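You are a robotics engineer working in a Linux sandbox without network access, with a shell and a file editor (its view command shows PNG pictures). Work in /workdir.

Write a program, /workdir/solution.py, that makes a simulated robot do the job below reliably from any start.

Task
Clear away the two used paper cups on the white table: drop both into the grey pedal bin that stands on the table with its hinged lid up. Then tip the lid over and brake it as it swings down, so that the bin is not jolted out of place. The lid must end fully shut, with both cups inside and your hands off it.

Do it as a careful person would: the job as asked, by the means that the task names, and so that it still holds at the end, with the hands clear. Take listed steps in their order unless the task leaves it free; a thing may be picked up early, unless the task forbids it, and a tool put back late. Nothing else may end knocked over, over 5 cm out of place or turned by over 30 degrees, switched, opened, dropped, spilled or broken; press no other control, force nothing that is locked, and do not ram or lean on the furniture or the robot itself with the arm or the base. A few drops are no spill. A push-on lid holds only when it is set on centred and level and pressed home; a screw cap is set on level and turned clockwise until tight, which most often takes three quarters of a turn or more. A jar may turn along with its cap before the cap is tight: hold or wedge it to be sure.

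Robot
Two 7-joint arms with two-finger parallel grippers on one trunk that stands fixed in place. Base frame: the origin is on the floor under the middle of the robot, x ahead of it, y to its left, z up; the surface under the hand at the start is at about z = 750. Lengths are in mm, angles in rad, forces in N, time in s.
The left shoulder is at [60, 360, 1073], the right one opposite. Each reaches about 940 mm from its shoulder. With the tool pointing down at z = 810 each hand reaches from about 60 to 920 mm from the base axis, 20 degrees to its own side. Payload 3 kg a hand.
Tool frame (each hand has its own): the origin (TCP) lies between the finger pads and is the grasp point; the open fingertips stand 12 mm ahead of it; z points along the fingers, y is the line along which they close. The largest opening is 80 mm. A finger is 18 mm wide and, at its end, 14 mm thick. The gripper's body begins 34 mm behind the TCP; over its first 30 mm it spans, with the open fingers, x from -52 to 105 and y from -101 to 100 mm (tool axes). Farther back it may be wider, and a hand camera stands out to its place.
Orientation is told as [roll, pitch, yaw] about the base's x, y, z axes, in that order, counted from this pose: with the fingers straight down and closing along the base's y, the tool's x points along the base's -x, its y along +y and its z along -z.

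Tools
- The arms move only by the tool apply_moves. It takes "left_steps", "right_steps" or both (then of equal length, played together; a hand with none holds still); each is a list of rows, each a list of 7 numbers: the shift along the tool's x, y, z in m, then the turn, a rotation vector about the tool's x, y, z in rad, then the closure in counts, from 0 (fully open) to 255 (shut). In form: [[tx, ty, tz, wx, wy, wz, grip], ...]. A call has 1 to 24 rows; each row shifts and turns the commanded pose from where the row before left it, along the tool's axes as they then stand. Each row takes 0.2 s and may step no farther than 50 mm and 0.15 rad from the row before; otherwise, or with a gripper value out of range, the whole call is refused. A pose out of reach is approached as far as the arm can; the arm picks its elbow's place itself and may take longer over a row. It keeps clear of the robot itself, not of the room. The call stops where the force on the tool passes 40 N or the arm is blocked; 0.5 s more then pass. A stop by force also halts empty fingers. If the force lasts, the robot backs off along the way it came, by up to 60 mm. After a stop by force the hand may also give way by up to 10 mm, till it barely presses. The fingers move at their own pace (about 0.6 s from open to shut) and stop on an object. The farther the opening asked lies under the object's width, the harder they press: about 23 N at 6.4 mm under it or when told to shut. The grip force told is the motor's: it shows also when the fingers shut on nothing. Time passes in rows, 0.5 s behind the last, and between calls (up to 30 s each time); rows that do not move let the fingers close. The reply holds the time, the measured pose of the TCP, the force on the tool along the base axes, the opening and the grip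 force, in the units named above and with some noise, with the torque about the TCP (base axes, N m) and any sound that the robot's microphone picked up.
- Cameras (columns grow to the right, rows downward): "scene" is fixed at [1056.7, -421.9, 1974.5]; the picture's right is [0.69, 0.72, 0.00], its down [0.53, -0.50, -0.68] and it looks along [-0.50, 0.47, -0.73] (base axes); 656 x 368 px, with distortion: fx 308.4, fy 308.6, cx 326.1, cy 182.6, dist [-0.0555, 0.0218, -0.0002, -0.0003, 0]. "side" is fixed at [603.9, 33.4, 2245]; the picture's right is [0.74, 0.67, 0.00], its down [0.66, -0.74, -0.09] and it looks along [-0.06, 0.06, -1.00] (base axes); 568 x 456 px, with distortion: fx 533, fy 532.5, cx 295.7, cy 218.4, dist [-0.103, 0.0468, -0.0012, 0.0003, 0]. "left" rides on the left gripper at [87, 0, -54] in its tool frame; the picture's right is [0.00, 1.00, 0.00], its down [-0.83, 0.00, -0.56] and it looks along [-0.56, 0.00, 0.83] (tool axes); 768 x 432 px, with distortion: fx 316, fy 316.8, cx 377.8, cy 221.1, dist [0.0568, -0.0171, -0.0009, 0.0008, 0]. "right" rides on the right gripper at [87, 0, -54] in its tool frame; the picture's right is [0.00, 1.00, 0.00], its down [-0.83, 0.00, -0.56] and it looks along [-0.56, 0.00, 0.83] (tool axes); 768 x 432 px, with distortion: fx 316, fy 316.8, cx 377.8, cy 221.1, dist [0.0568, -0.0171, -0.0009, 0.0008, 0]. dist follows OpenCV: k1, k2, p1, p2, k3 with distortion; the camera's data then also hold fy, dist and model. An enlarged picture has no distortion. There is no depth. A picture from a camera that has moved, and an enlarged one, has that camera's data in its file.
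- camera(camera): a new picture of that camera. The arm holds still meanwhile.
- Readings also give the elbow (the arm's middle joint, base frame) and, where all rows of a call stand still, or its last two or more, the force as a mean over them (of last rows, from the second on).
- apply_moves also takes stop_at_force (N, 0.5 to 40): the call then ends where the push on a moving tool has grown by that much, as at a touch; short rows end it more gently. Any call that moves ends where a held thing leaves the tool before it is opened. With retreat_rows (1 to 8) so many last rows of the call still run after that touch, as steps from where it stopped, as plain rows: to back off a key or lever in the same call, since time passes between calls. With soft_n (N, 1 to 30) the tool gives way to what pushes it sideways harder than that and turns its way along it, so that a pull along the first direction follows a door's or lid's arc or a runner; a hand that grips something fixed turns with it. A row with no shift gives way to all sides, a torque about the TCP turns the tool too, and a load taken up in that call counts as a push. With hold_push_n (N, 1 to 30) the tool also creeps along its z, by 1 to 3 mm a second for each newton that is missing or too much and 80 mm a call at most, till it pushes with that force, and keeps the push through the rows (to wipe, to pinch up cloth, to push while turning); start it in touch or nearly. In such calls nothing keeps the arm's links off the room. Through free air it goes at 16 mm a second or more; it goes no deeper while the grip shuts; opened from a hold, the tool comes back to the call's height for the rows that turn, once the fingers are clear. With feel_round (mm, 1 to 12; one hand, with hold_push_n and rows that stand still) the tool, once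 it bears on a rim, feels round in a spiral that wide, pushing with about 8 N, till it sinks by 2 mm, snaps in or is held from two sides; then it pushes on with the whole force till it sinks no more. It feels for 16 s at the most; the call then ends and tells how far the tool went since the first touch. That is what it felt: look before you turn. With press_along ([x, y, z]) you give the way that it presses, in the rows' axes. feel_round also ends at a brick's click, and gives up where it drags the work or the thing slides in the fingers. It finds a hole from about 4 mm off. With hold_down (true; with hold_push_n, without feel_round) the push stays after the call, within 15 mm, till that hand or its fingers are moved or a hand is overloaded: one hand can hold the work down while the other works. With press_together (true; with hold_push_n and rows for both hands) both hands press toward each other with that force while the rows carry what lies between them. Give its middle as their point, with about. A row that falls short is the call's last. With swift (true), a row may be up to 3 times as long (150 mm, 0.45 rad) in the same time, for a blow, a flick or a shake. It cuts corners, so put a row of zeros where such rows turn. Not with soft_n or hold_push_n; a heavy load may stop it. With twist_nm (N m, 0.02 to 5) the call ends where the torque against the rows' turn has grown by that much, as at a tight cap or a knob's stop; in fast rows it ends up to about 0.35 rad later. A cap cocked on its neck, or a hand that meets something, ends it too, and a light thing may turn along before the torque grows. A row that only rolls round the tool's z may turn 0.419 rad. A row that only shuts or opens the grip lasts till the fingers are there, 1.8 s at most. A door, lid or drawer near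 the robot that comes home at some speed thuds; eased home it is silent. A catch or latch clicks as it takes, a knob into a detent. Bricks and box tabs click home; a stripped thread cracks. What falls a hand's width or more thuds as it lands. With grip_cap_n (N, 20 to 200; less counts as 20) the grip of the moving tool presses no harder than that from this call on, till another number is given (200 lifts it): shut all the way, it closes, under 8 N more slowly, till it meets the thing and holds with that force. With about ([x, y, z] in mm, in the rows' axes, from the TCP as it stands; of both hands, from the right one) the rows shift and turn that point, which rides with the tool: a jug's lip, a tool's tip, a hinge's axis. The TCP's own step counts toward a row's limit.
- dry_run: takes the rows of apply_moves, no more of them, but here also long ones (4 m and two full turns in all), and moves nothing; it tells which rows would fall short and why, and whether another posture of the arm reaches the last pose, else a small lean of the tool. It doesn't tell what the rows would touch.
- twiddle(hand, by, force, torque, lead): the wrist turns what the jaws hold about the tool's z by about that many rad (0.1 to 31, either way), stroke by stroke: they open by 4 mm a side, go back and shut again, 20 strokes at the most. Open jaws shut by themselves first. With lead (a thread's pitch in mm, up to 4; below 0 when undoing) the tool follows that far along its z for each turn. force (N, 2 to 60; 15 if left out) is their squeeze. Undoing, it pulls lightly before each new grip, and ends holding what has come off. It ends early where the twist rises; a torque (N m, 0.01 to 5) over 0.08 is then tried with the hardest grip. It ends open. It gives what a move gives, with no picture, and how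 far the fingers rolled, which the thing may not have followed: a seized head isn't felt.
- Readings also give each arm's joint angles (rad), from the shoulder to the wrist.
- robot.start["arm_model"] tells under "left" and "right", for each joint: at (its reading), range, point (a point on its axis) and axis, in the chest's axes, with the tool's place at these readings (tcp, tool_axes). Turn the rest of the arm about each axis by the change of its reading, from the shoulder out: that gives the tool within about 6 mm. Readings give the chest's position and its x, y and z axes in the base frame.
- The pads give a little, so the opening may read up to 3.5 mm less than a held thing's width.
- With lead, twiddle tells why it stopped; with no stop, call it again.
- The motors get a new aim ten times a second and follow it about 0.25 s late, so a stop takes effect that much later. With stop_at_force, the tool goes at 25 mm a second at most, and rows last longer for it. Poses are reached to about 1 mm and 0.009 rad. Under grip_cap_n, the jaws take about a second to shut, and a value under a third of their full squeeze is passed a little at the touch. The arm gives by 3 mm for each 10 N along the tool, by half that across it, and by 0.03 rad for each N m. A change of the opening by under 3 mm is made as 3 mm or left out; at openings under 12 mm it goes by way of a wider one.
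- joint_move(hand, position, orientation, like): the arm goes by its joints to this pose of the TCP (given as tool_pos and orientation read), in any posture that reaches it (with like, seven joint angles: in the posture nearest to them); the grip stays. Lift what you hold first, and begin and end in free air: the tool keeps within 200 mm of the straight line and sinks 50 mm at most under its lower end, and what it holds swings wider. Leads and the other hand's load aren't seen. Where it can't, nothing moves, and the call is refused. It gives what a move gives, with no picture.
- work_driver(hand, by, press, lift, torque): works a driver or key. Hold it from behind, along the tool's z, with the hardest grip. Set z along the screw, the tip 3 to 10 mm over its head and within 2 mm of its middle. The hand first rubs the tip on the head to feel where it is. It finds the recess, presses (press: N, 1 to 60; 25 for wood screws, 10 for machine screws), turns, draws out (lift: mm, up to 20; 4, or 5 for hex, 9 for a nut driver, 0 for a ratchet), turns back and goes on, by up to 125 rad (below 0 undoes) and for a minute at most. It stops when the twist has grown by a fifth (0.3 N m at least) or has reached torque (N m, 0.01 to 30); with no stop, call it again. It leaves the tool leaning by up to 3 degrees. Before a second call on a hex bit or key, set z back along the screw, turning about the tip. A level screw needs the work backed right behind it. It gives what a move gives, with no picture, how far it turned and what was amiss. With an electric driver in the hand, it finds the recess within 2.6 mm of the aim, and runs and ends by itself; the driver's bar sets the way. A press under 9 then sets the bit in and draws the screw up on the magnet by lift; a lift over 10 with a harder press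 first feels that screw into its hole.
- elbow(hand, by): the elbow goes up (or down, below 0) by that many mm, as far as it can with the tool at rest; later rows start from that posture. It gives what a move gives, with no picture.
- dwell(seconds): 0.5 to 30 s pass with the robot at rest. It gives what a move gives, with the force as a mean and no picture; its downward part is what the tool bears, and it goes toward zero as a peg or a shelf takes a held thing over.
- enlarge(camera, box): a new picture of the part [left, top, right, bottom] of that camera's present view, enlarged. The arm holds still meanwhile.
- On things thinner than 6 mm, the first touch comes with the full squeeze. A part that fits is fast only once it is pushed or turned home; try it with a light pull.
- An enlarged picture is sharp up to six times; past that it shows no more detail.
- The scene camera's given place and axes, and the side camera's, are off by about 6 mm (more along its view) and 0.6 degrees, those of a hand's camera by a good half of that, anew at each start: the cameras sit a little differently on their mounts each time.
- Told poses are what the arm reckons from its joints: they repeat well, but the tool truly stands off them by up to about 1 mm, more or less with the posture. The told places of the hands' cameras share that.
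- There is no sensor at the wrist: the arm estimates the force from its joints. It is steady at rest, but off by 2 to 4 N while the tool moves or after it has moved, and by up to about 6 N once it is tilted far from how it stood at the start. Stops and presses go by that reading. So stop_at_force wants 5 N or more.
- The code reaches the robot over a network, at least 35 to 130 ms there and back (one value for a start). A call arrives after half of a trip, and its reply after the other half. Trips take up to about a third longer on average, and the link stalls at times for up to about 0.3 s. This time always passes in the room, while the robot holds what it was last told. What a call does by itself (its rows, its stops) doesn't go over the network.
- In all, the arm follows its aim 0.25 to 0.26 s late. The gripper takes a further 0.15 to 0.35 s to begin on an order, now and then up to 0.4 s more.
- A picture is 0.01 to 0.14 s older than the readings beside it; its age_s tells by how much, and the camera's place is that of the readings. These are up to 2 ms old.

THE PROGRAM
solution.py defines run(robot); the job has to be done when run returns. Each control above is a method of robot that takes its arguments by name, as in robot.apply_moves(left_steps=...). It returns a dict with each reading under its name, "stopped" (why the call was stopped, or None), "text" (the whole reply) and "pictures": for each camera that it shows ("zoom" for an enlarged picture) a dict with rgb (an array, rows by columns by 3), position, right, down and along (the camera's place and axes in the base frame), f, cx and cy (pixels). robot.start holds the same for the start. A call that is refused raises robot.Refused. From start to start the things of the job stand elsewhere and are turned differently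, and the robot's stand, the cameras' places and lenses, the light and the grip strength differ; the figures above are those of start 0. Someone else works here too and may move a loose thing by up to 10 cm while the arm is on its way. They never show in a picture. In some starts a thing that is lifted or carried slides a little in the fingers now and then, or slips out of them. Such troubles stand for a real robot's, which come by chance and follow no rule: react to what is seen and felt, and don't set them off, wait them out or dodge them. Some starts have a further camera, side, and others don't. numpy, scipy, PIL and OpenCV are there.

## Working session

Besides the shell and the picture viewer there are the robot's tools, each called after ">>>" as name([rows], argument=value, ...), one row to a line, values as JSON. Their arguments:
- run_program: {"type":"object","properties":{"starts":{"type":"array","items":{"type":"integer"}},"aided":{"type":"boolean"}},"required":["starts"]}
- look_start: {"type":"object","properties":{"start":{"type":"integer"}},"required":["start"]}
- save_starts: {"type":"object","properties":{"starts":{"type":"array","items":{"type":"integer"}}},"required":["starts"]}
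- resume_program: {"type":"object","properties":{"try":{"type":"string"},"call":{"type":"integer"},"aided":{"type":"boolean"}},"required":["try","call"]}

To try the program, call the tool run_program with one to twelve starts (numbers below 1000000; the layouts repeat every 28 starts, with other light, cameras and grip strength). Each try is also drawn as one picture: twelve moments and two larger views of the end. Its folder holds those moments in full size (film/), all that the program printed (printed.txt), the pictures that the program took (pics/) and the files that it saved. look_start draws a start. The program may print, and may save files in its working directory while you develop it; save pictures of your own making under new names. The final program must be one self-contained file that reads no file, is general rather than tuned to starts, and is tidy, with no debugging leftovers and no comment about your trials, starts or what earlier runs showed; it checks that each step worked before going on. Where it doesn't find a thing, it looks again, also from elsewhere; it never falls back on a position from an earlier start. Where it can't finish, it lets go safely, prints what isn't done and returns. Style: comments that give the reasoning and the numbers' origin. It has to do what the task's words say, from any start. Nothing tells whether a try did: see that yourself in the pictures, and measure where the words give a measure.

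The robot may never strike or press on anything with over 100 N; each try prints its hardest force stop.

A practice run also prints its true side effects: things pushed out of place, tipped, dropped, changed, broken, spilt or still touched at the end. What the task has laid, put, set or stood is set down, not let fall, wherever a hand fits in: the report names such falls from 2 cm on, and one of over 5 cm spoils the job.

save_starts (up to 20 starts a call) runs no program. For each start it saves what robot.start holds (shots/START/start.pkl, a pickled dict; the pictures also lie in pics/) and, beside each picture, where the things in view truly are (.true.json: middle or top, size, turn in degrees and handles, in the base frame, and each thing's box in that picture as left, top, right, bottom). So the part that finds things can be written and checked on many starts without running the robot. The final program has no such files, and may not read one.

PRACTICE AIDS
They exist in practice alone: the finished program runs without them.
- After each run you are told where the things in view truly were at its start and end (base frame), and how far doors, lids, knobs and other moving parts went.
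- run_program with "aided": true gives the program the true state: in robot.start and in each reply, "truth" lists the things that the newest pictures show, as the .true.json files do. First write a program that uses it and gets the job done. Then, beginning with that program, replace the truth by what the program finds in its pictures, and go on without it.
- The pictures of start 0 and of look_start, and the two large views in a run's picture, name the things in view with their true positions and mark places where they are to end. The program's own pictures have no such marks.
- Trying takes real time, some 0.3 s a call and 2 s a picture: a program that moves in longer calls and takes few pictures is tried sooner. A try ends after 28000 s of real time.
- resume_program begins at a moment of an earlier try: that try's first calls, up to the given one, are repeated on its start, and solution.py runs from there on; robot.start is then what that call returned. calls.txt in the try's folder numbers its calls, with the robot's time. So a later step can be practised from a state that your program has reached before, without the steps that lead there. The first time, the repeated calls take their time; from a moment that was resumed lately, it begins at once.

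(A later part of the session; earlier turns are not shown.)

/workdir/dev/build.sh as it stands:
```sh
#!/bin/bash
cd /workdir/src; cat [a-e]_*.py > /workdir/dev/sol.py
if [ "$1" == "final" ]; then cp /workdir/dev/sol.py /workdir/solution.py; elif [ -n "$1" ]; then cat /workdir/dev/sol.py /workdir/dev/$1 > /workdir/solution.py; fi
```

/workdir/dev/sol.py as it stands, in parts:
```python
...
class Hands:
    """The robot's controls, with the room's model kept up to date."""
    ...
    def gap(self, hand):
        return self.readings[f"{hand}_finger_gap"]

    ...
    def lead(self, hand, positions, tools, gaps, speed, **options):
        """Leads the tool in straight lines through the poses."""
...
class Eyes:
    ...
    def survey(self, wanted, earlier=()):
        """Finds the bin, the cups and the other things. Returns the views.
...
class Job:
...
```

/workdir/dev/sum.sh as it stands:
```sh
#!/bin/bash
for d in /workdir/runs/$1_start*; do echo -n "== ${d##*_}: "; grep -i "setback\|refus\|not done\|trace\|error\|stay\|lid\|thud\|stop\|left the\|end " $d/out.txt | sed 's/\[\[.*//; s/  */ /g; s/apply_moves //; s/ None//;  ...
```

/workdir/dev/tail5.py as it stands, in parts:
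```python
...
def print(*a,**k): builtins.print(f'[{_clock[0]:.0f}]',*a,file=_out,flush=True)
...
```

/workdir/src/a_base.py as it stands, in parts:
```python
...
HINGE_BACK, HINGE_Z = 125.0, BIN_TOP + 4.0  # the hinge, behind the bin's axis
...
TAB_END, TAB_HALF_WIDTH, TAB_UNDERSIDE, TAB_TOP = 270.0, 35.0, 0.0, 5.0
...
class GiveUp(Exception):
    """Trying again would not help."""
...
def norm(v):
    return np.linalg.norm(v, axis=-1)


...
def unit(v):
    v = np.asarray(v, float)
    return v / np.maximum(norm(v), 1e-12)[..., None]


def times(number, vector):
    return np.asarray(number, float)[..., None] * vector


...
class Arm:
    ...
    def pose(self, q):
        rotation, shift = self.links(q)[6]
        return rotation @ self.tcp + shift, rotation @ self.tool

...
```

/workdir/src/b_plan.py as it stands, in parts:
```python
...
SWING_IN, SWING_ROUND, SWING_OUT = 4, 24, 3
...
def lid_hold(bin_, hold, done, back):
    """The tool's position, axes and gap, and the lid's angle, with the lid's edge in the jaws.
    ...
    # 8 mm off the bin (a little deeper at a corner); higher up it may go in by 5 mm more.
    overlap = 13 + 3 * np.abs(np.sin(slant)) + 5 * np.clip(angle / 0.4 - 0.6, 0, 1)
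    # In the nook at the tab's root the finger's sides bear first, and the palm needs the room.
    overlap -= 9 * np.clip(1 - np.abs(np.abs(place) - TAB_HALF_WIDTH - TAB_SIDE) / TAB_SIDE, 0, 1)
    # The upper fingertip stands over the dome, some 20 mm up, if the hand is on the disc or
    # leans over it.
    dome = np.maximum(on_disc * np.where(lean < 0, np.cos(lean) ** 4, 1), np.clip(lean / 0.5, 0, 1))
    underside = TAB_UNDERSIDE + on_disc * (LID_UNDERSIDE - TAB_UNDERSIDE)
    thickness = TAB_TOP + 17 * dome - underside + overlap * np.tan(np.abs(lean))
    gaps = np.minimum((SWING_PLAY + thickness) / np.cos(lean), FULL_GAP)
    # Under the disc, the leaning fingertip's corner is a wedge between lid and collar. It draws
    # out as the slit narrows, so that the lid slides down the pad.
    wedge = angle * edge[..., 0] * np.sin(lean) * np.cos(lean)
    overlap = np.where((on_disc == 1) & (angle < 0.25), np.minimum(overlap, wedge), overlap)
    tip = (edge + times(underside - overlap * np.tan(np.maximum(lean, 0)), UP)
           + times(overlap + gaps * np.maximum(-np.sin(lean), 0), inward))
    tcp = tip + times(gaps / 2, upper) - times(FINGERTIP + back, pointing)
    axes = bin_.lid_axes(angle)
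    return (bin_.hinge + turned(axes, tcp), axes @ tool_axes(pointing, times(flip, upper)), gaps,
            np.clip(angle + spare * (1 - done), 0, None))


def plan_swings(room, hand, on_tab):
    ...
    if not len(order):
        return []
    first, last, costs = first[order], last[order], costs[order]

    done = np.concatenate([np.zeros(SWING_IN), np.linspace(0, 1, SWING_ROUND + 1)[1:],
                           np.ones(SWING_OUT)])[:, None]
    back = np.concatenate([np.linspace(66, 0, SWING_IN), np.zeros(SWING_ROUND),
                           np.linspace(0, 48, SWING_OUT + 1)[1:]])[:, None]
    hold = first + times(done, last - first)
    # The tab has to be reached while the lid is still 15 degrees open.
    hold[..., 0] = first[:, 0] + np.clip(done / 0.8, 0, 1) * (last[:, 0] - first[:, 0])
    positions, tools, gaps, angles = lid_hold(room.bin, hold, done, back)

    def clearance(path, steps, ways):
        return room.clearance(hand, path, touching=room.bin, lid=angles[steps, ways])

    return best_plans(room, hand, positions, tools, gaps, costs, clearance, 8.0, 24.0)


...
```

>>> run_program(starts=[15,21,27,29,14,49,43,77,38,44,45,28], aided=true)

```text
start 15: the program ran to its end; ended at 244 s after 130 calls; force stops 0; side effects: none; picture: runs/017_start15/film.png
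truly, at the start (base frame, mm): paper cup middle [911.0, -233.0, 793.0], turned -173.0 degrees; paper cup middle [662.0, -59.0, 793.0], turned -7.0 degrees; pedal bin lid middle [753.0, -58.0, 1224.0], turned to 94.0 degrees (shut 0.0, open 94.0)
truly, at the end (base frame, mm): pedal bin lid middle [844.0, 60.0, 1113.0], turned to -0.0 degrees (shut 0.0, open 94.0)
truly, parts that move: pedal bin lid turns from 0 (shut) to 94 (open) degrees: 94 at the start, -0 to 94 on the way, -0 at the end; pedal turns from 0 (shut) to 6 (open) degrees: -0 at the start, -0 to -0 on the way, -0 at the end

start 21: the program ran to its end; ended at 194 s after 101 calls; force stops 0; side effects: none; picture: runs/017_start21/film.png
truly, at the start (base frame, mm): paper cup middle [441.0, 193.0, 793.0], turned -28.0 degrees; bin top [869.0, 438.0, 774.0], turned 48.0 degrees; paper cup middle [473.0, 509.0, 793.0], turned -96.0 degrees; pedal bin lid middle [760.0, 538.0, 1224.0], turned to 94.0 degrees (shut 0.0, open 94.0)
truly, at the end (base frame, mm): pedal bin lid middle [870.0, 437.0, 1113.0], turned to -0.0 degrees (shut 0.0, open 94.0)
truly, parts that move: pedal bin lid turns from 0 (shut) to 94 (open) degrees: 94 at the start, -0 to 94 on the way, -0 at the end; pedal turns from 0 (shut) to 6 (open) degrees: -0 at the start, -0 to -0 on the way, -0 at the end

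start 27: the program ran to its end; ended at 219 s after 114 calls; force stops 0; side effects: none; picture: runs/017_start27/film.png
truly, at the start (base frame, mm): paper cup middle [423.0, -371.0, 793.0], turned 15.0 degrees; bin top [710.0, -25.0, 774.0], turned -127.0 degrees; paper cup middle [374.0, -157.0, 793.0], turned 91.0 degrees; pedal bin lid middle [828.0, -114.0, 1224.0], turned to 94.0 degrees (shut 0.0, open 94.0)
truly, at the end (base frame, mm): pedal bin lid middle [709.0, -24.0, 1113.0], turned to -0.0 degrees (shut 0.0, open 94.0)
truly, parts that move: pedal bin lid turns from 0 (shut) to 94 (open) degrees: 94 at the start, -0 to 94 on the way, -0 at the end; pedal turns from 0 (shut) to 6 (open) degrees: -0 at the start, -0 to -0 on the way, -0 at the end

start 29: the program ran to its end; ended at 178 s after 97 calls; force stops 0; side effects: none; picture: runs/017_start29/film.png
truly, at the start (base frame, mm): paper cup middle [273.0, -124.0, 793.0], turned -8.0 degrees; bin top [605.0, -164.0, 774.0], turned -87.0 degrees; paper cup middle [364.0, 200.0, 793.0], turned -79.0 degrees; pedal bin lid middle [753.0, -156.0, 1224.0], turned to 94.0 degrees (shut 0.0, open 94.0)
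truly, at the end (base frame, mm): pedal bin lid middle [604.0, -164.0, 1113.0], turned to -0.0 degrees (shut 0.0, open 94.0)
truly, parts that move: pedal bin lid turns from 0 (shut) to 94 (open) degrees: 94 at the start, -0 to 94 on the way, -0 at the end; pedal turns from 0 (shut) to 6 (open) degrees: -0 at the start, -0 to -0 on the way, -0 at the end

start 14: the program ran to its end; ended at 261 s after 137 calls; force stops 0; side effects: none; picture: runs/017_start14/film.png
truly, at the start (base frame, mm): paper cup middle [518.0, 73.0, 793.0], turned -44.0 degrees; bin top [795.0, 129.0, 774.0], turned 0.0 degrees; paper cup middle [350.0, 299.0, 793.0], turned -25.0 degrees; pedal bin lid middle [796.0, 277.0, 1224.0], turned to 94.0 degrees (shut 0.0, open 94.0); funnel middle [577.0, -270.0, 856.0], turned -90.0 degrees
truly, at the end (base frame, mm): pedal bin lid middle [795.0, 128.0, 1113.0], turned to -0.0 degrees (shut 0.0, open 94.0)
truly, parts that move: pedal bin lid turns from 0 (shut) to 94 (open) degrees: 94 at the start, -0 to 94 on the way, -0 at the end; pedal turns from 0 (shut) to 6 (open) degrees: -0 at the start, -0 to -0 on the way, -0 at the end

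start 49: the program ran to its end; ended at 234 s after 126 calls; force stops 0; side effects: none; picture: runs/017_start49/film.png
truly, at the start (base frame, mm): paper cup middle [441.0, 193.0, 793.0], turned -28.0 degrees; paper cup middle [473.0, 509.0, 793.0], turned -96.0 degrees; pedal bin lid middle [760.0, 538.0, 1224.0], turned to 94.0 degrees (shut 0.0, open 94.0)
truly, at the end (base frame, mm): paper cup middle [904.0, 368.0, 804.0], turned -78.0 degrees; pedal bin lid middle [870.0, 437.0, 1113.0], turned to -0.0 degrees (shut 0.0, open 94.0)
truly, parts that move: pedal bin lid turns from 0 (shut) to 94 (open) degrees: 94 at the start, -0 to 94 on the way, -0 at the end; pedal turns from 0 (shut) to 6 (open) degrees: -0 at the start, -0 to -0 on the way, -0 at the end

start 43: the program ran to its end; ended at 206 s after 108 calls; force stops 0; side effects: none; picture: runs/017_start43/film.png
truly, at the start (base frame, mm): paper cup middle [911.0, -233.0, 793.0], turned -173.0 degrees; bin top [843.0, 59.0, 774.0], turned 142.0 degrees; paper cup middle [662.0, -59.0, 793.0], turned -7.0 degrees; pedal bin lid middle [753.0, -58.0, 1224.0], turned to 94.0 degrees (shut 0.0, open 94.0)
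truly, at the end (base frame, mm): pedal bin lid middle [844.0, 60.0, 1113.0], turned to -0.0 degrees (shut 0.0, open 94.0)
truly, parts that move: pedal bin lid turns from 0 (shut) to 94 (open) degrees: 94 at the start, -0 to 94 on the way, -0 at the end; pedal turns from 0 (shut) to 6 (open) degrees: -0 at the start, -0 to -0 on the way, -0 at the end

start 77: the program ran to its end; ended at 228 s after 120 calls; force stops 0; side effects: none; picture: runs/017_start77/film.png
truly, at the start (base frame, mm): paper cup middle [441.0, 193.0, 793.0], turned -28.0 degrees; bin top [869.0, 438.0, 774.0], turned 48.0 degrees; paper cup middle [473.0, 509.0, 793.0], turned -96.0 degrees; pedal bin lid middle [760.0, 538.0, 1224.0], turned to 94.0 degrees (shut 0.0, open 94.0)
truly, at the end (base frame, mm): pedal bin lid middle [870.0, 437.0, 1113.0], turned to -0.0 degrees (shut 0.0, open 94.0)
truly, parts that move: pedal bin lid turns from 0 (shut) to 94 (open) degrees: 94 at the start, -0 to 94 on the way, -0 at the end; pedal turns from 0 (shut) to 6 (open) degrees: -0 at the start, -0 to -0 on the way, -0 at the end

start 38: the program ran to its end; ended at 205 s after 104 calls; force stops 0; side effects: none; picture: runs/017_start38/film.png
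truly, at the start (base frame, mm): paper cup middle [835.0, -152.0, 793.0], turned 159.0 degrees; bin top [321.0, -602.0, 774.0], turned -98.0 degrees; paper cup middle [867.0, -580.0, 793.0], turned -74.0 degrees; pedal bin lid middle [468.0, -622.0, 1224.0], turned to 94.0 degrees (shut 0.0, open 94.0)
truly, at the end (base frame, mm): pedal bin lid middle [320.0, -602.0, 1113.0], turned to -0.0 degrees (shut 0.0, open 94.0)
truly, parts that move: pedal bin lid turns from 0 (shut) to 94 (open) degrees: 94 at the start, -0 to 94 on the way, -0 at the end; pedal turns from 0 (shut) to 6 (open) degrees: -0 at the start, -0 to -0 on the way, -0 at the end

start 44: the program ran to its end; ended at 177 s after 99 calls; force stops 0; side effects: none; picture: runs/017_start44/film.png
truly, at the start (base frame, mm): paper cup middle [986.0, 339.0, 793.0], turned 46.0 degrees; bin top [698.0, -56.0, 774.0], turned -97.0 degrees; paper cup middle [809.0, -292.0, 793.0], turned 91.0 degrees; pedal bin lid middle [845.0, -73.0, 1224.0], turned to 94.0 degrees (shut 0.0, open 94.0)
truly, at the end (base frame, mm): pedal bin lid middle [697.0, -56.0, 1113.0], turned to -0.0 degrees (shut 0.0, open 94.0)
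truly, parts that move: pedal bin lid turns from 0 (shut) to 94 (open) degrees: 94 at the start, -0 to 94 on the way, -0 at the end; pedal turns from 0 (shut) to 6 (open) degrees: -0 at the start, -0 to -0 on the way, -0 at the end

start 45: the program ran to its end; ended at 188 s after 99 calls; force stops 0; side effects: none; picture: runs/017_start45/film.png
truly, at the start (base frame, mm): paper cup middle [667.0, -1023.0, 793.0], turned 157.0 degrees; paper cup middle [503.0, -723.0, 793.0], turned -28.0 degrees; pedal bin lid middle [849.0, -640.0, 1224.0], turned to 94.0 degrees (shut 0.0, open 94.0)
truly, at the end (base frame, mm): pedal bin lid middle [918.0, -508.0, 1113.0], turned to -0.0 degrees (shut 0.0, open 94.0)
truly, parts that move: pedal bin lid turns from 0 (shut) to 94 (open) degrees: 94 at the start, -0 to 94 on the way, -0 at the end; pedal turns from 0 (shut) to 6 (open) degrees: -0 at the start, -0 to -0 on the way, -0 at the end

start 28: the program ran to its end; ended at 235 s after 122 calls; force stops 0; side effects: none; picture: runs/017_start28/film.png
truly, at the start (base frame, mm): paper cup middle [394.0, -148.0, 793.0], turned -152.0 degrees; bin top [790.0, 147.0, 774.0], turned 34.0 degrees; paper cup middle [487.0, 112.0, 793.0], turned 24.0 degrees; pedal bin lid middle [707.0, 270.0, 1224.0], turned to 94.0 degrees (shut 0.0, open 94.0)
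truly, at the end (base frame, mm): pedal bin lid middle [791.0, 146.0, 1113.0], turned to -0.0 degrees (shut 0.0, open 94.0)
truly, parts that move: pedal bin lid turns from 0 (shut) to 94 (open) degrees: 94 at the start, -0 to 94 on the way, -0 at the end; pedal turns from 0 (shut) to 6 (open) degrees: -0 at the start, -0 to -0 on the way, -0 at the end
```

```bash
cd /workdir; dev/sum.sh 017; cat runs/017_start21/printed.txt; grep -B3 "no longer" runs/017_start*/out.txt | grep "fit\|choose" | cut -c1-110
```

```text
== start14: [42] the cup is no longer as it was seen.;[88] thud stopped in row 9 (right hand): the held thing left the tool; the commanded pose is now the measured one ;[89] the cup slipped out of the fingers.;[143] thud ;[195] thud ;[205] lid 94 t 94.0;[236] lid 60 t 59.9;[260] lid 0 t -0.0;[260] end 504s real, 88 cpu;
== start15: [45] the cup is no longer as it was seen.;[116] thud ;[178] thud ;[192] lid 94 t 94.0;[218] lid 60 t 60.0;[244] lid 0 t -0.0;[244] end 498s real, 82 cpu;
== start21: [68] thud ;[130] thud ;[144] lid 94 t 94.0;[172] lid 60 t 60.2;[193] lid 0 t -0.0;[193] end 360s real, 61 cpu;
== start27: [66] thud ;[98] the cup is no longer as it was seen.;[155] thud ;[165] lid 94 t 94.0;[192] lid 62 t 61.1;[218] lid 0 t -0.0;[218] end 439s real, 65 cpu;
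== start28: [46] the cup is no longer as it was seen.;[107] thud ;[170] thud ;[183] lid 94 t 94.0;[210] lid 60 t 60.1;[235] lid 0 t -0.0;[235] end 489s real, 80 cpu;
== start29: [61] thud ;[113] thud ;[121] lid 94 t 94.0;[153] lid 62 t 61.0;[178] lid 0 t -0.0;[178] end 394s real, 58 cpu;
== start38: [73] thud ;[141] thud ;[150] lid 94 t 94.0;[182] lid 62 t 60.1;[204] lid 0 t -0.0;[204] end 471s real, 73 cpu;
== start43: [71] thud ;[139] thud ;[153] lid 94 t 94.0;[179] lid 60 t 59.9;[206] lid 0 t -0.0;[206] end 420s real, 63 cpu;
== start44: [60] thud ;[113] thud ;[121] lid 94 t 94.0;[150] lid 62 t 60.7;[177] lid 0 t -0.0;[177] end 380s real, 54 cpu;
== start45: [63] thud ;[120] thud ;[130] lid 94 t 94.0;[162] lid 60 t 60.6;[187] lid 0 t -0.0;[187] end 382s real, 54 cpu;
== start49: [53] joint_move thud stopped (left hand): the held thing left the tool; the commanded pose is now the measured one ;[54] the cup slipped out of the fingers.;[116] thud ;[183] thud ;[189] lid 94 t 94.0;[215] lid 60 t 59.5;[224] thud ;[233] lid 0 t -0.0;[233] end 509s real, 91 cpu;
== start77: [70] thud ;[107] the cup is no longer as it was seen.;[166] thud ;[180] lid 94 t 94.0;[207] lid 60 t 59.1;[227] lid 0 t -0.0;[227] end 456s real, 73 cpu;
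runs/017_start14/out.txt-[39]   fit 1 upr(516,71) s0.91 e3
runs/017_start14/out.txt-[42]   fit 1 upt(491,108) s0.06 e30
runs/017_start15/out.txt-[41]   fit 1 upr(663,-63) s0.92 e4
runs/017_start15/out.txt-[45]   fit 1 lyi(677,-76) s0.51 e44
runs/017_start27/out.txt-[94]   fit 1 upr(423,-369) s0.90 e2
runs/017_start27/out.txt-[98]   fit 1 lyi(433,-402) s0.52 e50
runs/017_start28/out.txt-[42]   fit 1 upr(487,110) s0.92 e2
runs/017_start28/out.txt-[46]   fit 1 lyi(524,114) s0.44 e53
runs/017_start77/out.txt-[103]   fit 1 upr(441,190) s0.92 e3
runs/017_start77/out.txt-[107]   fit 1 lyi(478,173) s0.55 e37
```

View /workdir/runs/017_start21/film.png

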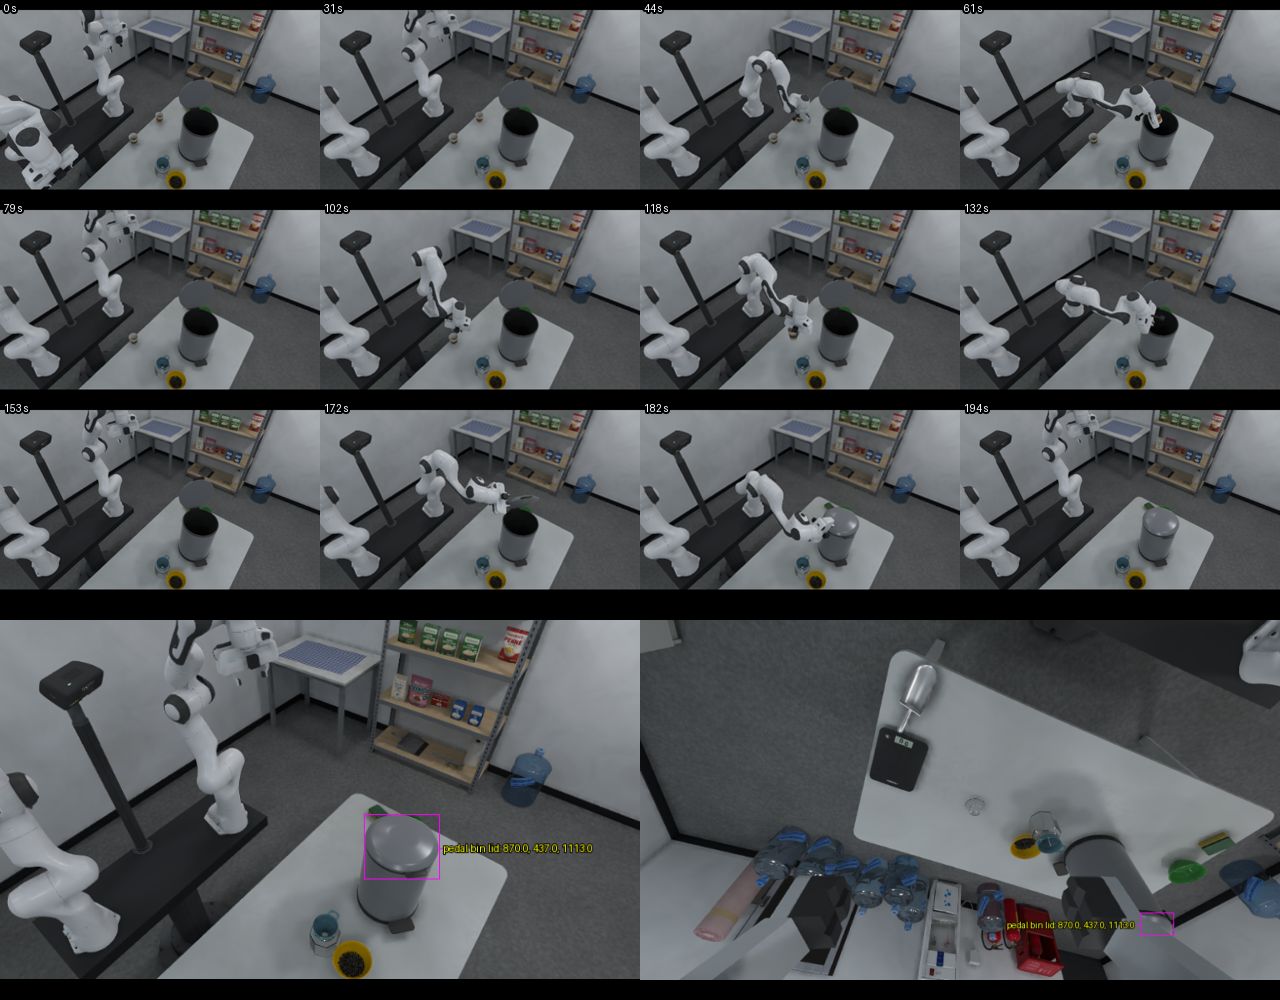

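```bash
cd /workdir/dev; cat tail5.py > tail6.py; cat >> tail6.py <<'E'

Job.clear_cups=lambda s:s.eyes.survey(2,s.first_views)
_ps=plan_swings
def plan_swings(room,hand,on_tab): return [] if on_tab else _ps(room,hand,False)
_play=Hands.play
def _p(self,plan,steps,speed,gap=None,**o):
    steps=list(steps); end=SWING_IN+SWING_ROUND
    if len(plan.positions)>20 and steps[0]>=end-5 and steps[-1]<end:
        l=_T['lid']; f=unit([-l['axis'][1],l['axis'][0],0]); c=np.array(l['pivot'])+125*f
        for s in steps:
            for t in (1/3,2/3,1):
                self.lead(plan.hand,[plan.positions[s-1]*(1-t)+t*plan.positions[s]],[plan.tools[s]],[plan.gaps[s]],speed)
                p,T=self.pose(plan.hand); g=self.gap(plan.hand); up=T[:,1]*np.sign(T[2,1]); tip=p+12*T[:,2]-g/2*up
                out=(tip-l['pivot'])@f; a=np.radians(_T['lid']['now'])
                print(f'  s{s} lid {_T["lid"]["now"]} under {out*np.tan(a)-2.5:.1f} tipz {tip[2]-HINGE_Z:.1f} r {norm((tip-c)[:2]):.1f} out {out:.0f} gap {g} lean {np.degrees(np.arcsin(-T[2,2])):.0f}',self.readings[plan.hand+'_wrist_force'])
    else: _play(self,plan,steps,speed,gap,**o)
Hands.play=_p
E
./build.sh tail6.py
```

```text
(no output)
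```

>>> run_program(starts=[49,21,5], aided=true)

```text
start 49: the program ran to its end; ended at 64 s after 50 calls; force stops 0; side effects: none; picture: runs/018_start49/film.png
truly, at the start (base frame, mm): paper cup middle [441.0, 193.0, 793.0], turned -28.0 degrees; paper cup middle [473.0, 509.0, 793.0], turned -96.0 degrees; pedal bin lid middle [760.0, 538.0, 1224.0], turned to 94.0 degrees (shut 0.0, open 94.0)
truly, at the end (base frame, mm): paper cup middle [441.0, 193.0, 793.0], turned -28.0 degrees; paper cup middle [473.0, 509.0, 793.0], turned -96.0 degrees; pedal bin lid middle [870.0, 437.0, 1113.0], turned to -0.0 degrees (shut 0.0, open 94.0)
truly, parts that move: pedal bin lid turns from 0 (shut) to 94 (open) degrees: 94 at the start, -0 to 94 on the way, -0 at the end; pedal turns from 0 (shut) to 6 (open) degrees: -0 at the start, -0 to -0 on the way, -0 at the end

start 21: the program ran to its end; ended at 66 s after 50 calls; force stops 0; side effects: none; picture: runs/018_start21/film.png
truly, at the start (base frame, mm): paper cup middle [441.0, 193.0, 793.0], turned -28.0 degrees; bin top [869.0, 438.0, 774.0], turned 48.0 degrees; paper cup middle [473.0, 509.0, 793.0], turned -96.0 degrees; pedal bin lid middle [760.0, 538.0, 1224.0], turned to 94.0 degrees (shut 0.0, open 94.0)
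truly, at the end (base frame, mm): paper cup middle [441.0, 193.0, 793.0], turned -28.0 degrees; paper cup middle [473.0, 509.0, 793.0], turned -96.0 degrees; pedal bin lid middle [870.0, 437.0, 1113.0], turned to -0.0 degrees (shut 0.0, open 94.0)
truly, parts that move: pedal bin lid turns from 0 (shut) to 94 (open) degrees: 94 at the start, -0 to 94 on the way, -0 at the end; pedal turns from 0 (shut) to 6 (open) degrees: -0 at the start, -0 to -0 on the way, -0 at the end

start 5: the program ran to its end; ended at 74 s after 52 calls; force stops 0; side effects: none; picture: runs/018_start5/film.png
truly, at the start (base frame, mm): paper cup middle [418.0, -166.0, 793.0], turned 160.0 degrees; bin top [570.0, 117.0, 774.0], turned 8.0 degrees; paper cup middle [253.0, 253.0, 793.0], turned 97.0 degrees; pedal bin lid middle [549.0, 263.0, 1224.0], turned to 94.0 degrees (shut 0.0, open 94.0)
truly, at the end (base frame, mm): paper cup middle [418.0, -166.0, 793.0], turned 160.0 degrees; paper cup middle [253.0, 253.0, 793.0], turned 97.0 degrees; pedal bin lid middle [570.0, 116.0, 1113.0], turned to -0.0 degrees (shut 0.0, open 94.0)
truly, parts that move: pedal bin lid turns from 0 (shut) to 94 (open) degrees: 94 at the start, -0 to 94 on the way, -0 at the end; pedal turns from 0 (shut) to 6 (open) degrees: -0 at the start, -0 to -0 on the way, -0 at the end
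```

```bash
cd /workdir/runs; for n in 49 21 5; do grep -v "fresh\|survey" 018_start$n/out.txt | tail -22 | cut -c1-120; done
```

```text
[5] bin True err front -3.1 side -1.4 head -0.4
[29]   at left [ 653.  426. 1321.] cost 3.1 lean 58 0s
[29] bin True err front -3.3 side -1.5 head -0.3
[39] lid 60 true 60.1
[43]   s23 lid 15.4 under 46.1 tipz 39.9 r 106.0 out 176 gap 54.5 lean 27 [-2.0, 0.0, -1.0]
[44]   s23 lid 14.4 under 43.4 tipz 36.8 r 106.7 out 179 gap 54.5 lean 27 [-1.9, -0.3, -1.8]
[45]   s23 lid 12.9 under 38.7 tipz 32.7 r 106.9 out 180 gap 54.5 lean 27 [-0.7, 0.0, -1.8]
[46]   s24 lid 11.1 under 32.8 tipz 27.0 r 109.2 out 180 gap 57.5 lean 27 [-0.1, 1.0, -0.8]
[46]   s24 lid 9.9 under 29.2 tipz 24.4 r 110.9 out 182 gap 57.5 lean 27 [-2.6, 1.3, -0.9]
[47]   s24 lid 8.4 under 24.6 tipz 20.7 r 113.4 out 183 gap 57.5 lean 27 [-0.8, 1.0, -1.3]
[48]   s25 lid 7.5 under 21.6 tipz 17.7 r 114.2 out 183 gap 57.5 lean 27 [-1.4, 0.9, -3.4]
[49]   s25 lid 6.2 under 17.5 tipz 14.1 r 115.4 out 184 gap 57.5 lean 27 [-2.3, 2.4, -1.3]
[50]   s25 lid 4.5 under 12.2 tipz 10.4 r 118.3 out 186 gap 57.5 lean 27 [-1.0, 0.4, -1.8]
[50]   s26 lid 3.6 under 9.1 tipz 7.1 r 119.2 out 185 gap 57.5 lean 27 [-0.1, 1.4, -1.7]
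[51]   s26 lid 2.2 under 4.6 tipz 4.0 r 121.2 out 186 gap 57.5 lean 27 [-0.2, 1.6, -0.6]
[52]   s26 lid 0.8 under 0.1 tipz 0.0 r 122.3 out 187 gap 57.5 lean 27 [-1.7, -0.3, -2.1]
[53]     apply_moves thud None [[845.5, 318.8, 1128.6], [267.5, -402.3, 1538.9]]
[53]   s27 lid -0.0 under -2.5 tipz -2.9 r 124.4 out 187 gap 60.8 lean 27 [-0.2, 1.1, -0.5]
[54]   s27 lid -0.0 under -2.5 tipz -7.6 r 126.9 out 188 gap 60.8 lean 27 [-2.8, 1.9, 0.9]
[55]   s27 lid -0.0 under -2.5 tipz -10.9 r 128.3 out 189 gap 60.8 lean 27 [-1.1, 0.1, 0.0]
[64] lid 0 true -0.0
[64] end 80s real, 22 cpu
[5] bin True err front -1.0 side -1.4 head -0.5
[29]   at left [ 654.  425. 1321.] cost 3.1 lean 58 0s
[29] bin True err front -2.0 side -3.2 head -0.4
[39] lid 60 true 59.8
[43]   s23 lid 15.2 under 46.3 tipz 40.4 r 108.0 out 180 gap 54.5 lean 27 [1.4, -0.5, -1.3]
[44]   s23 lid 13.6 under 41.2 tipz 35.3 r 108.6 out 180 gap 54.5 lean 27 [0.9, 0.6, -2.5]
[45]   s23 lid 12.6 under 38.3 tipz 32.9 r 109.9 out 182 gap 54.5 lean 27 [1.3, 0.9, -2.3]
[46]   s24 lid 11.0 under 33.0 tipz 28.3 r 111.6 out 182 gap 57.4 lean 27 [1.2, 0.0, -3.1]
[47]   s24 lid 9.2 under 27.4 tipz 23.7 r 114.0 out 184 gap 57.4 lean 27 [1.1, -1.2, -3.2]
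[48]   s24 lid 8.2 under 24.1 tipz 21.0 r 115.4 out 185 gap 57.4 lean 27 [1.7, -0.4, -2.9]
[49]   s25 lid 7.0 under 20.3 tipz 17.1 r 116.7 out 186 gap 57.4 lean 27 [0.1, 0.5, -1.2]
[50]   s25 lid 5.7 under 16.1 tipz 14.2 r 118.3 out 186 gap 57.4 lean 27 [0.1, 0.7, -2.1]
[50]   s25 lid 4.0 under 10.7 tipz 10.1 r 121.1 out 189 gap 57.4 lean 27 [1.8, -2.8, -2.7]
[51]   s26 lid 3.5 under 8.9 tipz 7.6 r 120.8 out 187 gap 57.4 lean 27 [0.8, -2.6, -2.3]
[52]   s26 lid 1.8 under 3.4 tipz 4.0 r 123.8 out 189 gap 57.4 lean 27 [0.3, -0.5, -1.7]
[54]     apply_moves thud None [[844.8, 317.7, 1131.1], [267.2, -401.9, 1538.9]]
[54]   s26 lid 0.1 under -2.2 tipz 0.9 r 125.7 out 190 gap 57.8 lean 27 [0.0, -1.6, -1.9]
[54]   s27 lid -0.0 under -2.5 tipz -3.6 r 125.5 out 188 gap 60.7 lean 27 [1.9, 0.3, -0.8]
[56]   s27 lid -0.0 under -2.5 tipz -8.2 r 129.4 out 190 gap 60.7 lean 27 [1.0, 0.7, -0.5]
[57]   s27 lid -0.0 under -2.5 tipz -10.2 r 130.8 out 192 gap 60.7 lean 27 [1.0, -0.1, -1.3]
[66] lid 0 true -0.0
[66] end 78s real, 21 cpu
[7] bin True err front -3.1 side -1.4 head 0.3
[30]   at left [ 444.  256. 1374.] cost 2.2 lean 34 0s
[30] bin True err front -1.2 side -0.9 head 0.2
[40] lid 60 true 60.2
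[46]   s23 lid 15.7 under 55.8 tipz 50.0 r 103.2 out 208 gap 54.3 lean 34 [-0.7, 0.0, 2.6]
[47]   s23 lid 14.3 under 50.6 tipz 44.3 r 103.8 out 208 gap 54.3 lean 34 [0.3, 0.1, 3.1]
[48]   s23 lid 13.3 under 47.1 tipz 40.8 r 104.5 out 210 gap 54.3 lean 34 [0.5, 1.1, 2.5]
[49]   s24 lid 11.5 under 40.5 tipz 34.9 r 107.0 out 211 gap 57.4 lean 32 [1.0, 0.6, 1.4]
[50]   s24 lid 10.1 under 35.3 tipz 29.8 r 107.2 out 212 gap 57.4 lean 32 [-0.5, 0.6, 2.2]
[51]   s24 lid 9.1 under 31.8 tipz 25.9 r 108.6 out 214 gap 57.4 lean 32 [0.6, 1.0, 1.5]
[52]   s25 lid 7.4 under 25.4 tipz 20.7 r 110.4 out 215 gap 57.4 lean 30 [0.5, 0.7, 1.3]
[53]   s25 lid 6.6 under 22.6 tipz 18.2 r 112.1 out 217 gap 57.4 lean 30 [-0.1, 1.8, 2.1]
[53]   s25 lid 5.2 under 17.4 tipz 14.3 r 114.7 out 219 gap 57.4 lean 30 [0.3, 1.1, 1.7]
[54]   s26 lid 3.8 under 12.1 tipz 9.6 r 116.0 out 220 gap 57.4 lean 28 [-1.0, 0.5, 2.9]
[56]   s26 lid 2.5 under 7.2 tipz 5.7 r 118.3 out 221 gap 57.4 lean 28 [-0.4, 1.2, 2.5]
[57]   s26 lid 1.3 under 2.6 tipz 2.1 r 120.8 out 225 gap 57.4 lean 28 [0.1, 0.8, 1.9]
[59]     apply_moves thud None [[514.9, 9.4, 1128.5], [267.6, -402.0, 1538.8]]
[59]   s27 lid -0.0 under -2.5 tipz -2.9 r 123.4 out 226 gap 60.5 lean 26 [-0.1, 1.0, 1.9]
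[60]   s27 lid -0.0 under -2.5 tipz -7.1 r 125.0 out 228 gap 60.5 lean 26 [-0.2, 1.5, 2.1]
[61]   s27 lid -0.0 under -2.5 tipz -10.4 r 126.9 out 229 gap 60.5 lean 25 [-0.3, 0.4, 1.6]
[73] lid 0 true -0.0
[73] end 84s real, 21 cpu
```

```bash
cd /workdir && python - <<'E'
p='src/b_plan.py'; s=open(p).read()
s=s.replace("    wedge = angle * edge[..., 0] * np.sin(lean) * np.cos(lean)\n","    wedge = 3.5 + angle * edge[..., 0] * np.sin(lean) * np.cos(lean)\n")
s=s.replace('''    hold = first + times(done, last - first)
    # The tab has to be reached while the lid is still 15 degrees open.
    hold[..., 0] = first[:, 0] + np.clip(done / 0.8, 0, 1) * (last[:, 0] - first[:, 0])
    positions, tools, gaps, angles = lid_hold(room.bin, hold, done, back)
''','''    # The last hold is reached while the lid is still 15 degrees open.
    hold = first + times(np.clip(done / 0.8, 0, 1), last - first)
    positions, tools, gaps, angles = lid_hold(room.bin, hold, done, back)
''')
s=s.replace('''    thickness = TAB_TOP + 17 * dome - underside + overlap * np.tan(np.abs(lean))
''','''    thickness = TAB_TOP + 17 * dome - underside + overlap * np.tan(np.abs(lean))
''')
open(p,'w').write(s)
E
sed -n '/^def lid_hold/,/^def plan_swings/p' src/b_plan.py; cd dev; python - <<'E'
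s=open('tail6.py').read()
s=s.replace("for t in (1/3,2/3,1):","for t in ((1,) if s<25 else (1/3,2/3,1)):").replace("self.readings[plan.hand+'_wrist_force'])","self.readings[plan.hand+'_wrist_force'],_T['lid']['pivot'])")
open('tail6.py','w').write(s)
E
./build.sh tail6.py
```

```text
def lid_hold(bin_, hold, done, back):
    """The tool's position, axes and gap, and the lid's angle, with the lid's edge in the jaws.

    hold: the place on the outline; the slant from which the hand comes, in the lid's plane;
    its lean out of that plane toward the lid's top; and which finger is the upper one.
    done: the share of the swing that lies behind. back: how far the hand is drawn back.
    """
    place, slant, lean, flip = np.moveaxis(hold, -1, 0)
    edge = lid_edge(place)
    on_disc = np.clip((np.abs(place) - TAB_HALF_WIDTH) / TAB_SIDE, 0, 1)
    # The angle at which the lid rests on the lower finger. At both ends of the swing the lid
    # floats midway between the fingers.
    spare = SWING_PLAY / 2 / edge[..., 0]
    angle = (bin_.lid - spare) * (1 - done) - spare * done
    inward = -level(slant)
    pointing = times(np.cos(lean), inward) - times(np.sin(lean), UP)
    upper = times(np.cos(lean), UP) + times(np.sin(lean), inward)
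    # The tab overhangs the bin by 21 mm. At the end the lower fingertip is 13 mm under it and
    # 8 mm off the bin (a little deeper at a corner); higher up it may go in by 5 mm more.
    overlap = 13 + 3 * np.abs(np.sin(slant)) + 5 * np.clip(angle / 0.4 - 0.6, 0, 1)
    # In the nook at the tab's root the finger's sides bear first, and the palm needs the room.
    overlap -= 9 * np.clip(1 - np.abs(np.abs(place) - TAB_HALF_WIDTH - TAB_SIDE) / TAB_SIDE, 0, 1)
    # The upper fingertip stands over the dome, some 20 mm up, if the hand is on the disc or
    # leans over it.
    dome = np.maximum(on_disc * np.where(lean < 0, np.cos(lean) ** 4, 1), np.clip(lean / 0.5, 0, 1))
    underside = TAB_UNDERSIDE + on_disc * (LID_UNDERSIDE - TAB_UNDERSIDE)
    thickness = TAB_TOP + 17 * dome - underside + overlap * np.tan(np.abs(lean))
    gaps = np.minimum((SWING_PLAY + thickness) / np.cos(lean), FULL_GAP)
    # Under the disc, the leaning fingertip's corner is a wedge between lid and collar. It draws
    # out as the slit narrows, so that the lid slides down the pad.
    wedge = 3.5 + angle * edge[..., 0] * np.sin(lean) * np.cos(lean)
    overlap = np.where((on_disc == 1) & (angle < 0.25), np.minimum(overlap, wedge), overlap)
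    tip = (edge + times(underside - overlap * np.tan(np.maximum(lean, 0)), UP)
           + times(overlap + gaps * np.maximum(-np.sin(lean), 0), inward))
    tcp = tip + times(gaps / 2, upper) - times(FINGERTIP + back, pointing)
    axes = bin_.lid_axes(angle)
    return (bin_.hinge + turned(axes, tcp), axes @ tool_axes(pointing, times(flip, upper)), gaps,
            np.clip(angle + spare * (1 - done), 0, None))


def plan_swings(room, hand, on_tab):
```

>>> run_program(starts=[49,21,5], aided=true)

```text
start 49: the program ran to its end; ended at 61 s after 46 calls; force stops 0; side effects: none; picture: runs/019_start49/film.png
truly, at the start (base frame, mm): paper cup middle [441.0, 193.0, 793.0], turned -28.0 degrees; paper cup middle [473.0, 509.0, 793.0], turned -96.0 degrees; pedal bin lid middle [760.0, 538.0, 1224.0], turned to 94.0 degrees (shut 0.0, open 94.0)
truly, at the end (base frame, mm): paper cup middle [441.0, 193.0, 793.0], turned -28.0 degrees; paper cup middle [473.0, 509.0, 793.0], turned -96.0 degrees; pedal bin lid middle [870.0, 437.0, 1113.0], turned to -0.0 degrees (shut 0.0, open 94.0)
truly, parts that move: pedal bin lid turns from 0 (shut) to 94 (open) degrees: 94 at the start, -0 to 94 on the way, -0 at the end; pedal turns from 0 (shut) to 6 (open) degrees: -0 at the start, -0 to -0 on the way, -0 at the end

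start 21: the program ran to its end; ended at 64 s after 46 calls; force stops 0; side effects: none; picture: runs/019_start21/film.png
truly, at the start (base frame, mm): paper cup middle [441.0, 193.0, 793.0], turned -28.0 degrees; bin top [869.0, 438.0, 774.0], turned 48.0 degrees; paper cup middle [473.0, 509.0, 793.0], turned -96.0 degrees; pedal bin lid middle [760.0, 538.0, 1224.0], turned to 94.0 degrees (shut 0.0, open 94.0)
truly, at the end (base frame, mm): paper cup middle [441.0, 193.0, 793.0], turned -28.0 degrees; paper cup middle [473.0, 509.0, 793.0], turned -96.0 degrees; pedal bin lid middle [870.0, 437.0, 1113.0], turned to -0.0 degrees (shut 0.0, open 94.0)
truly, parts that move: pedal bin lid turns from 0 (shut) to 94 (open) degrees: 94 at the start, -0 to 94 on the way, -0 at the end; pedal turns from 0 (shut) to 6 (open) degrees: -0 at the start, -0 to -0 on the way, -0 at the end

start 5: the program ran to its end; ended at 66 s after 45 calls; force stops 0; side effects: none; picture: runs/019_start5/film.png
truly, at the start (base frame, mm): paper cup middle [418.0, -166.0, 793.0], turned 160.0 degrees; bin top [570.0, 117.0, 774.0], turned 8.0 degrees; paper cup middle [253.0, 253.0, 793.0], turned 97.0 degrees; pedal bin lid middle [549.0, 263.0, 1224.0], turned to 94.0 degrees (shut 0.0, open 94.0)
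truly, at the end (base frame, mm): paper cup middle [418.0, -166.0, 793.0], turned 160.0 degrees; paper cup middle [253.0, 253.0, 793.0], turned 97.0 degrees; pedal bin lid middle [570.0, 116.0, 1113.0], turned to -0.0 degrees (shut 0.0, open 94.0)
truly, parts that move: pedal bin lid turns from 0 (shut) to 94 (open) degrees: 94 at the start, -0 to 94 on the way, -0 at the end; pedal turns from 0 (shut) to 6 (open) degrees: -0 at the start, -0 to -0 on the way, -0 at the end
```

```bash
cd /workdir/runs; for n in 49 21 5; do grep -v "fresh\|survey" 019_start$n/out.txt | tail -11 | cut -c1-140; done
```

```text
[45]   s25 lid 4.8 under 9.3 tipz 6.0 r 117.0 out 140 gap 60.8 lean 30 [-3.1, 0.2, -0.1] [777.0, 522.0, 1099.0]
[45]   s25 lid 3.5 under 6.1 tipz 3.3 r 118.4 out 141 gap 60.8 lean 30 [-1.9, 0.7, 0.8] [777.0, 522.0, 1099.0]
[46]   s26 lid 2.0 under 2.4 tipz 0.9 r 120.3 out 141 gap 60.8 lean 28 [-2.5, -2.0, 3.1] [777.0, 522.0, 1099.0]
[47]   s26 lid 1.7 under 1.7 tipz 0.4 r 120.6 out 141 gap 60.2 lean 28 [-2.8, -1.8, 6.3] [777.0, 522.0, 1099.0]
[48]     apply_moves thud None [[802.3, 340.3, 1122.4], [267.5, -402.3, 1538.6]]
[48]   s26 lid -0.0 under -2.5 tipz -9.2 r 122.6 out 142 gap 61.2 lean 28 [-4.2, -2.6, -0.3] [777.0, 522.0, 1099.0]
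[49]   s27 lid -0.0 under -2.5 tipz -8.6 r 122.6 out 141 gap 61.0 lean 26 [-4.3, -1.6, -1.2] [777.0, 522.0, 1099.0]
[50]   s27 lid -0.0 under -2.5 tipz -9.4 r 122.9 out 142 gap 61.0 lean 26 [-0.3, 0.1, -1.6] [777.0, 522.0, 1099.0]
[51]   s27 lid -0.0 under -2.5 tipz -12.6 r 124.9 out 144 gap 60.9 lean 26 [0.5, 1.4, 0.4] [777.0, 522.0, 1099.0]
[61] lid 0 true -0.0
[61] end 79s real, 22 cpu
[46]   s25 lid 5.0 under 9.9 tipz 6.7 r 116.6 out 141 gap 59.7 lean 29 [-0.4, -0.7, 0.3] [777.0, 522.0, 1099.0]
[47]   s25 lid 3.4 under 6.0 tipz 3.2 r 118.3 out 143 gap 59.7 lean 30 [0.2, -2.1, 1.0] [777.0, 522.0, 1099.0]
[48]   s26 lid 2.2 under 3.0 tipz 1.5 r 119.9 out 143 gap 59.4 lean 28 [0.1, -1.9, 3.0] [777.0, 522.0, 1099.0]
[49]   s26 lid 1.5 under 1.2 tipz 0.2 r 120.4 out 143 gap 59.1 lean 28 [-0.4, -2.6, 6.7] [777.0, 522.0, 1099.0]
[50]     apply_moves thud None [[804.0, 339.0, 1122.1], [268.6, -402.4, 1537.7]]
[50]   s26 lid -0.0 under -2.5 tipz -8.9 r 122.4 out 144 gap 59.7 lean 28 [-1.3, -5.3, -0.5] [777.0, 522.0, 1099.0]
[51]   s27 lid -0.0 under -2.5 tipz -7.3 r 122.4 out 143 gap 59.7 lean 26 [-0.8, -3.3, -0.1] [777.0, 522.0, 1099.0]
[53]   s27 lid -0.0 under -2.5 tipz -8.4 r 123.1 out 145 gap 59.7 lean 26 [-0.1, -1.2, -0.6] [777.0, 522.0, 1099.0]
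[54]   s27 lid -0.0 under -2.5 tipz -12.1 r 126.0 out 145 gap 59.7 lean 26 [0.4, -0.1, -1.1] [777.0, 522.0, 1099.0]
[64] lid 0 true -0.0
[64] end 80s real, 21 cpu
[48]   s23 lid 13.0 under 46.3 tipz 39.1 r 106.2 out 212 gap 60.5 lean 39 [1.2, 1.5, 1.9] [552.0, 241.0, 1099.0]
[49]   s24 lid 8.9 under 30.9 tipz 23.5 r 107.9 out 213 gap 60.5 lean 35 [0.1, -0.1, 1.2] [552.0, 241.0, 1099.0]
[50]   s25 lid 7.7 under 26.3 tipz 19.1 r 107.4 out 213 gap 60.5 lean 33 [-1.8, 0.2, 2.1] [552.0, 241.0, 1099.0]
[50]   s25 lid 6.4 under 21.5 tipz 14.9 r 108.6 out 214 gap 60.5 lean 32 [-1.3, 0.4, 2.3] [552.0, 241.0, 1099.0]
[51]   s25 lid 5.0 under 16.4 tipz 10.4 r 111.2 out 216 gap 60.5 lean 32 [-0.6, 0.3, 3.1] [552.0, 241.0, 1099.0]
[52]   s26 lid 4.2 under 13.5 tipz 8.8 r 112.7 out 218 gap 59.9 lean 29 [1.5, 0.6, 5.4] [552.0, 241.0, 1099.0]
[54]   s26 lid 4.2 under 13.5 tipz 8.8 r 112.7 out 218 gap 58.8 lean 29 [4.4, 4.1, 16.5] [552.0, 241.0, 1099.0]
[57] Setback: the arm fell short.
[58]     apply_moves thud None [[490.4, -23.8, 1181.3], [268.7, -401.7, 1538.6]]
[66] lid 0 true -0.0
[66] end 79s real, 20 cpu
```

```bash
cd /workdir/dev; cat tail5.py > tail7.py; cat >> tail7.py <<'E'

Job.clear_cups=lambda s:s.eyes.survey(2,s.first_views)
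_play=Hands.play
def _p(self,plan,steps,speed,gap=None,**o):
    steps=list(steps)
    if len(plan.positions)>20 and steps[0]==SWING_IN:
        _play(self,plan,steps[:3],speed); print(_T['lid'],_T.get('bin'))
        p,T=self.pose(plan.hand); self.lead(plan.hand,[p-60*T[:,2]],[T],[self.gap(plan.hand)],100)
        self.robot.dwell(seconds=2); [self.robot.camera(camera=c) for c in ('scene','left')]; print(_T['lid'],_T.get('bin'))
        raise GiveUp('test')
    _play(self,plan,steps,speed,gap,**o)
Hands.play=_p
E
./build.sh tail7.py
```

```text
(no output)
```

>>> run_program(starts=[5,11,2], aided=true)

```text
start 5: the program ran to its end; ended at 49 s after 28 calls; force stops 0; side effects: none; picture: runs/020_start5/film.png
truly, at the start (base frame, mm): paper cup middle [418.0, -166.0, 793.0], turned 160.0 degrees; bin top [570.0, 117.0, 774.0], turned 8.0 degrees; paper cup middle [253.0, 253.0, 793.0], turned 97.0 degrees; pedal bin lid middle [549.0, 263.0, 1224.0], turned to 94.0 degrees (shut 0.0, open 94.0)
truly, at the end (base frame, mm): paper cup middle [418.0, -166.0, 793.0], turned 160.0 degrees; bin top [570.0, 117.0, 774.0], turned 8.0 degrees; paper cup middle [253.0, 253.0, 793.0], turned 97.0 degrees; pedal bin lid middle [552.0, 243.0, 1226.0], turned to 84.5 degrees (shut 0.0, open 94.0)
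truly, parts that move: pedal bin lid turns from 0 (shut) to 94 (open) degrees: 94 at the start, 84.5 to 94 on the way, 84.5 at the end

start 11: the program ran to its end; ended at 55 s after 28 calls; force stops 0; side effects: none; picture: runs/020_start11/film.png
truly, at the start (base frame, mm): paper cup middle [678.0, -218.0, 793.0], turned -157.0 degrees; bin top [545.0, 49.0, 774.0], turned -24.0 degrees; paper cup middle [291.0, 31.0, 793.0], turned 15.0 degrees; pedal bin lid middle [606.0, 184.0, 1224.0], turned to 94.0 degrees (shut 0.0, open 94.0)
truly, at the end (base frame, mm): paper cup middle [678.0, -218.0, 793.0], turned -157.0 degrees; bin top [545.0, 49.0, 774.0], turned -24.0 degrees; paper cup middle [291.0, 31.0, 793.0], turned 15.0 degrees; pedal bin lid middle [597.0, 164.0, 1226.0], turned to 84.0 degrees (shut 0.0, open 94.0)
truly, parts that move: pedal bin lid turns from 0 (shut) to 94 (open) degrees: 94 at the start, 84 to 94 on the way, 84 at the end

start 2: the program ran to its end; ended at 52 s after 30 calls; force stops 0; side effects: none; picture: runs/020_start2/film.png
truly, at the start (base frame, mm): paper cup middle [395.0, -226.0, 793.0], turned 72.0 degrees; bin top [624.0, -6.0, 774.0], turned 171.0 degrees; paper cup middle [357.0, 191.0, 793.0], turned 42.0 degrees; pedal bin lid middle [600.0, -152.0, 1224.0], turned to 94.0 degrees (shut 0.0, open 94.0)
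truly, at the end (base frame, mm): paper cup middle [395.0, -226.0, 793.0], turned 72.0 degrees; bin top [624.0, -6.0, 774.0], turned 171.0 degrees; paper cup middle [357.0, 191.0, 793.0], turned 42.0 degrees; pedal bin lid middle [603.0, -131.0, 1226.0], turned to 84.2 degrees (shut 0.0, open 94.0)
truly, parts that move: pedal bin lid turns from 0 (shut) to 94 (open) degrees: 94 at the start, 84.2 to 94 on the way, 84.2 at the end
```

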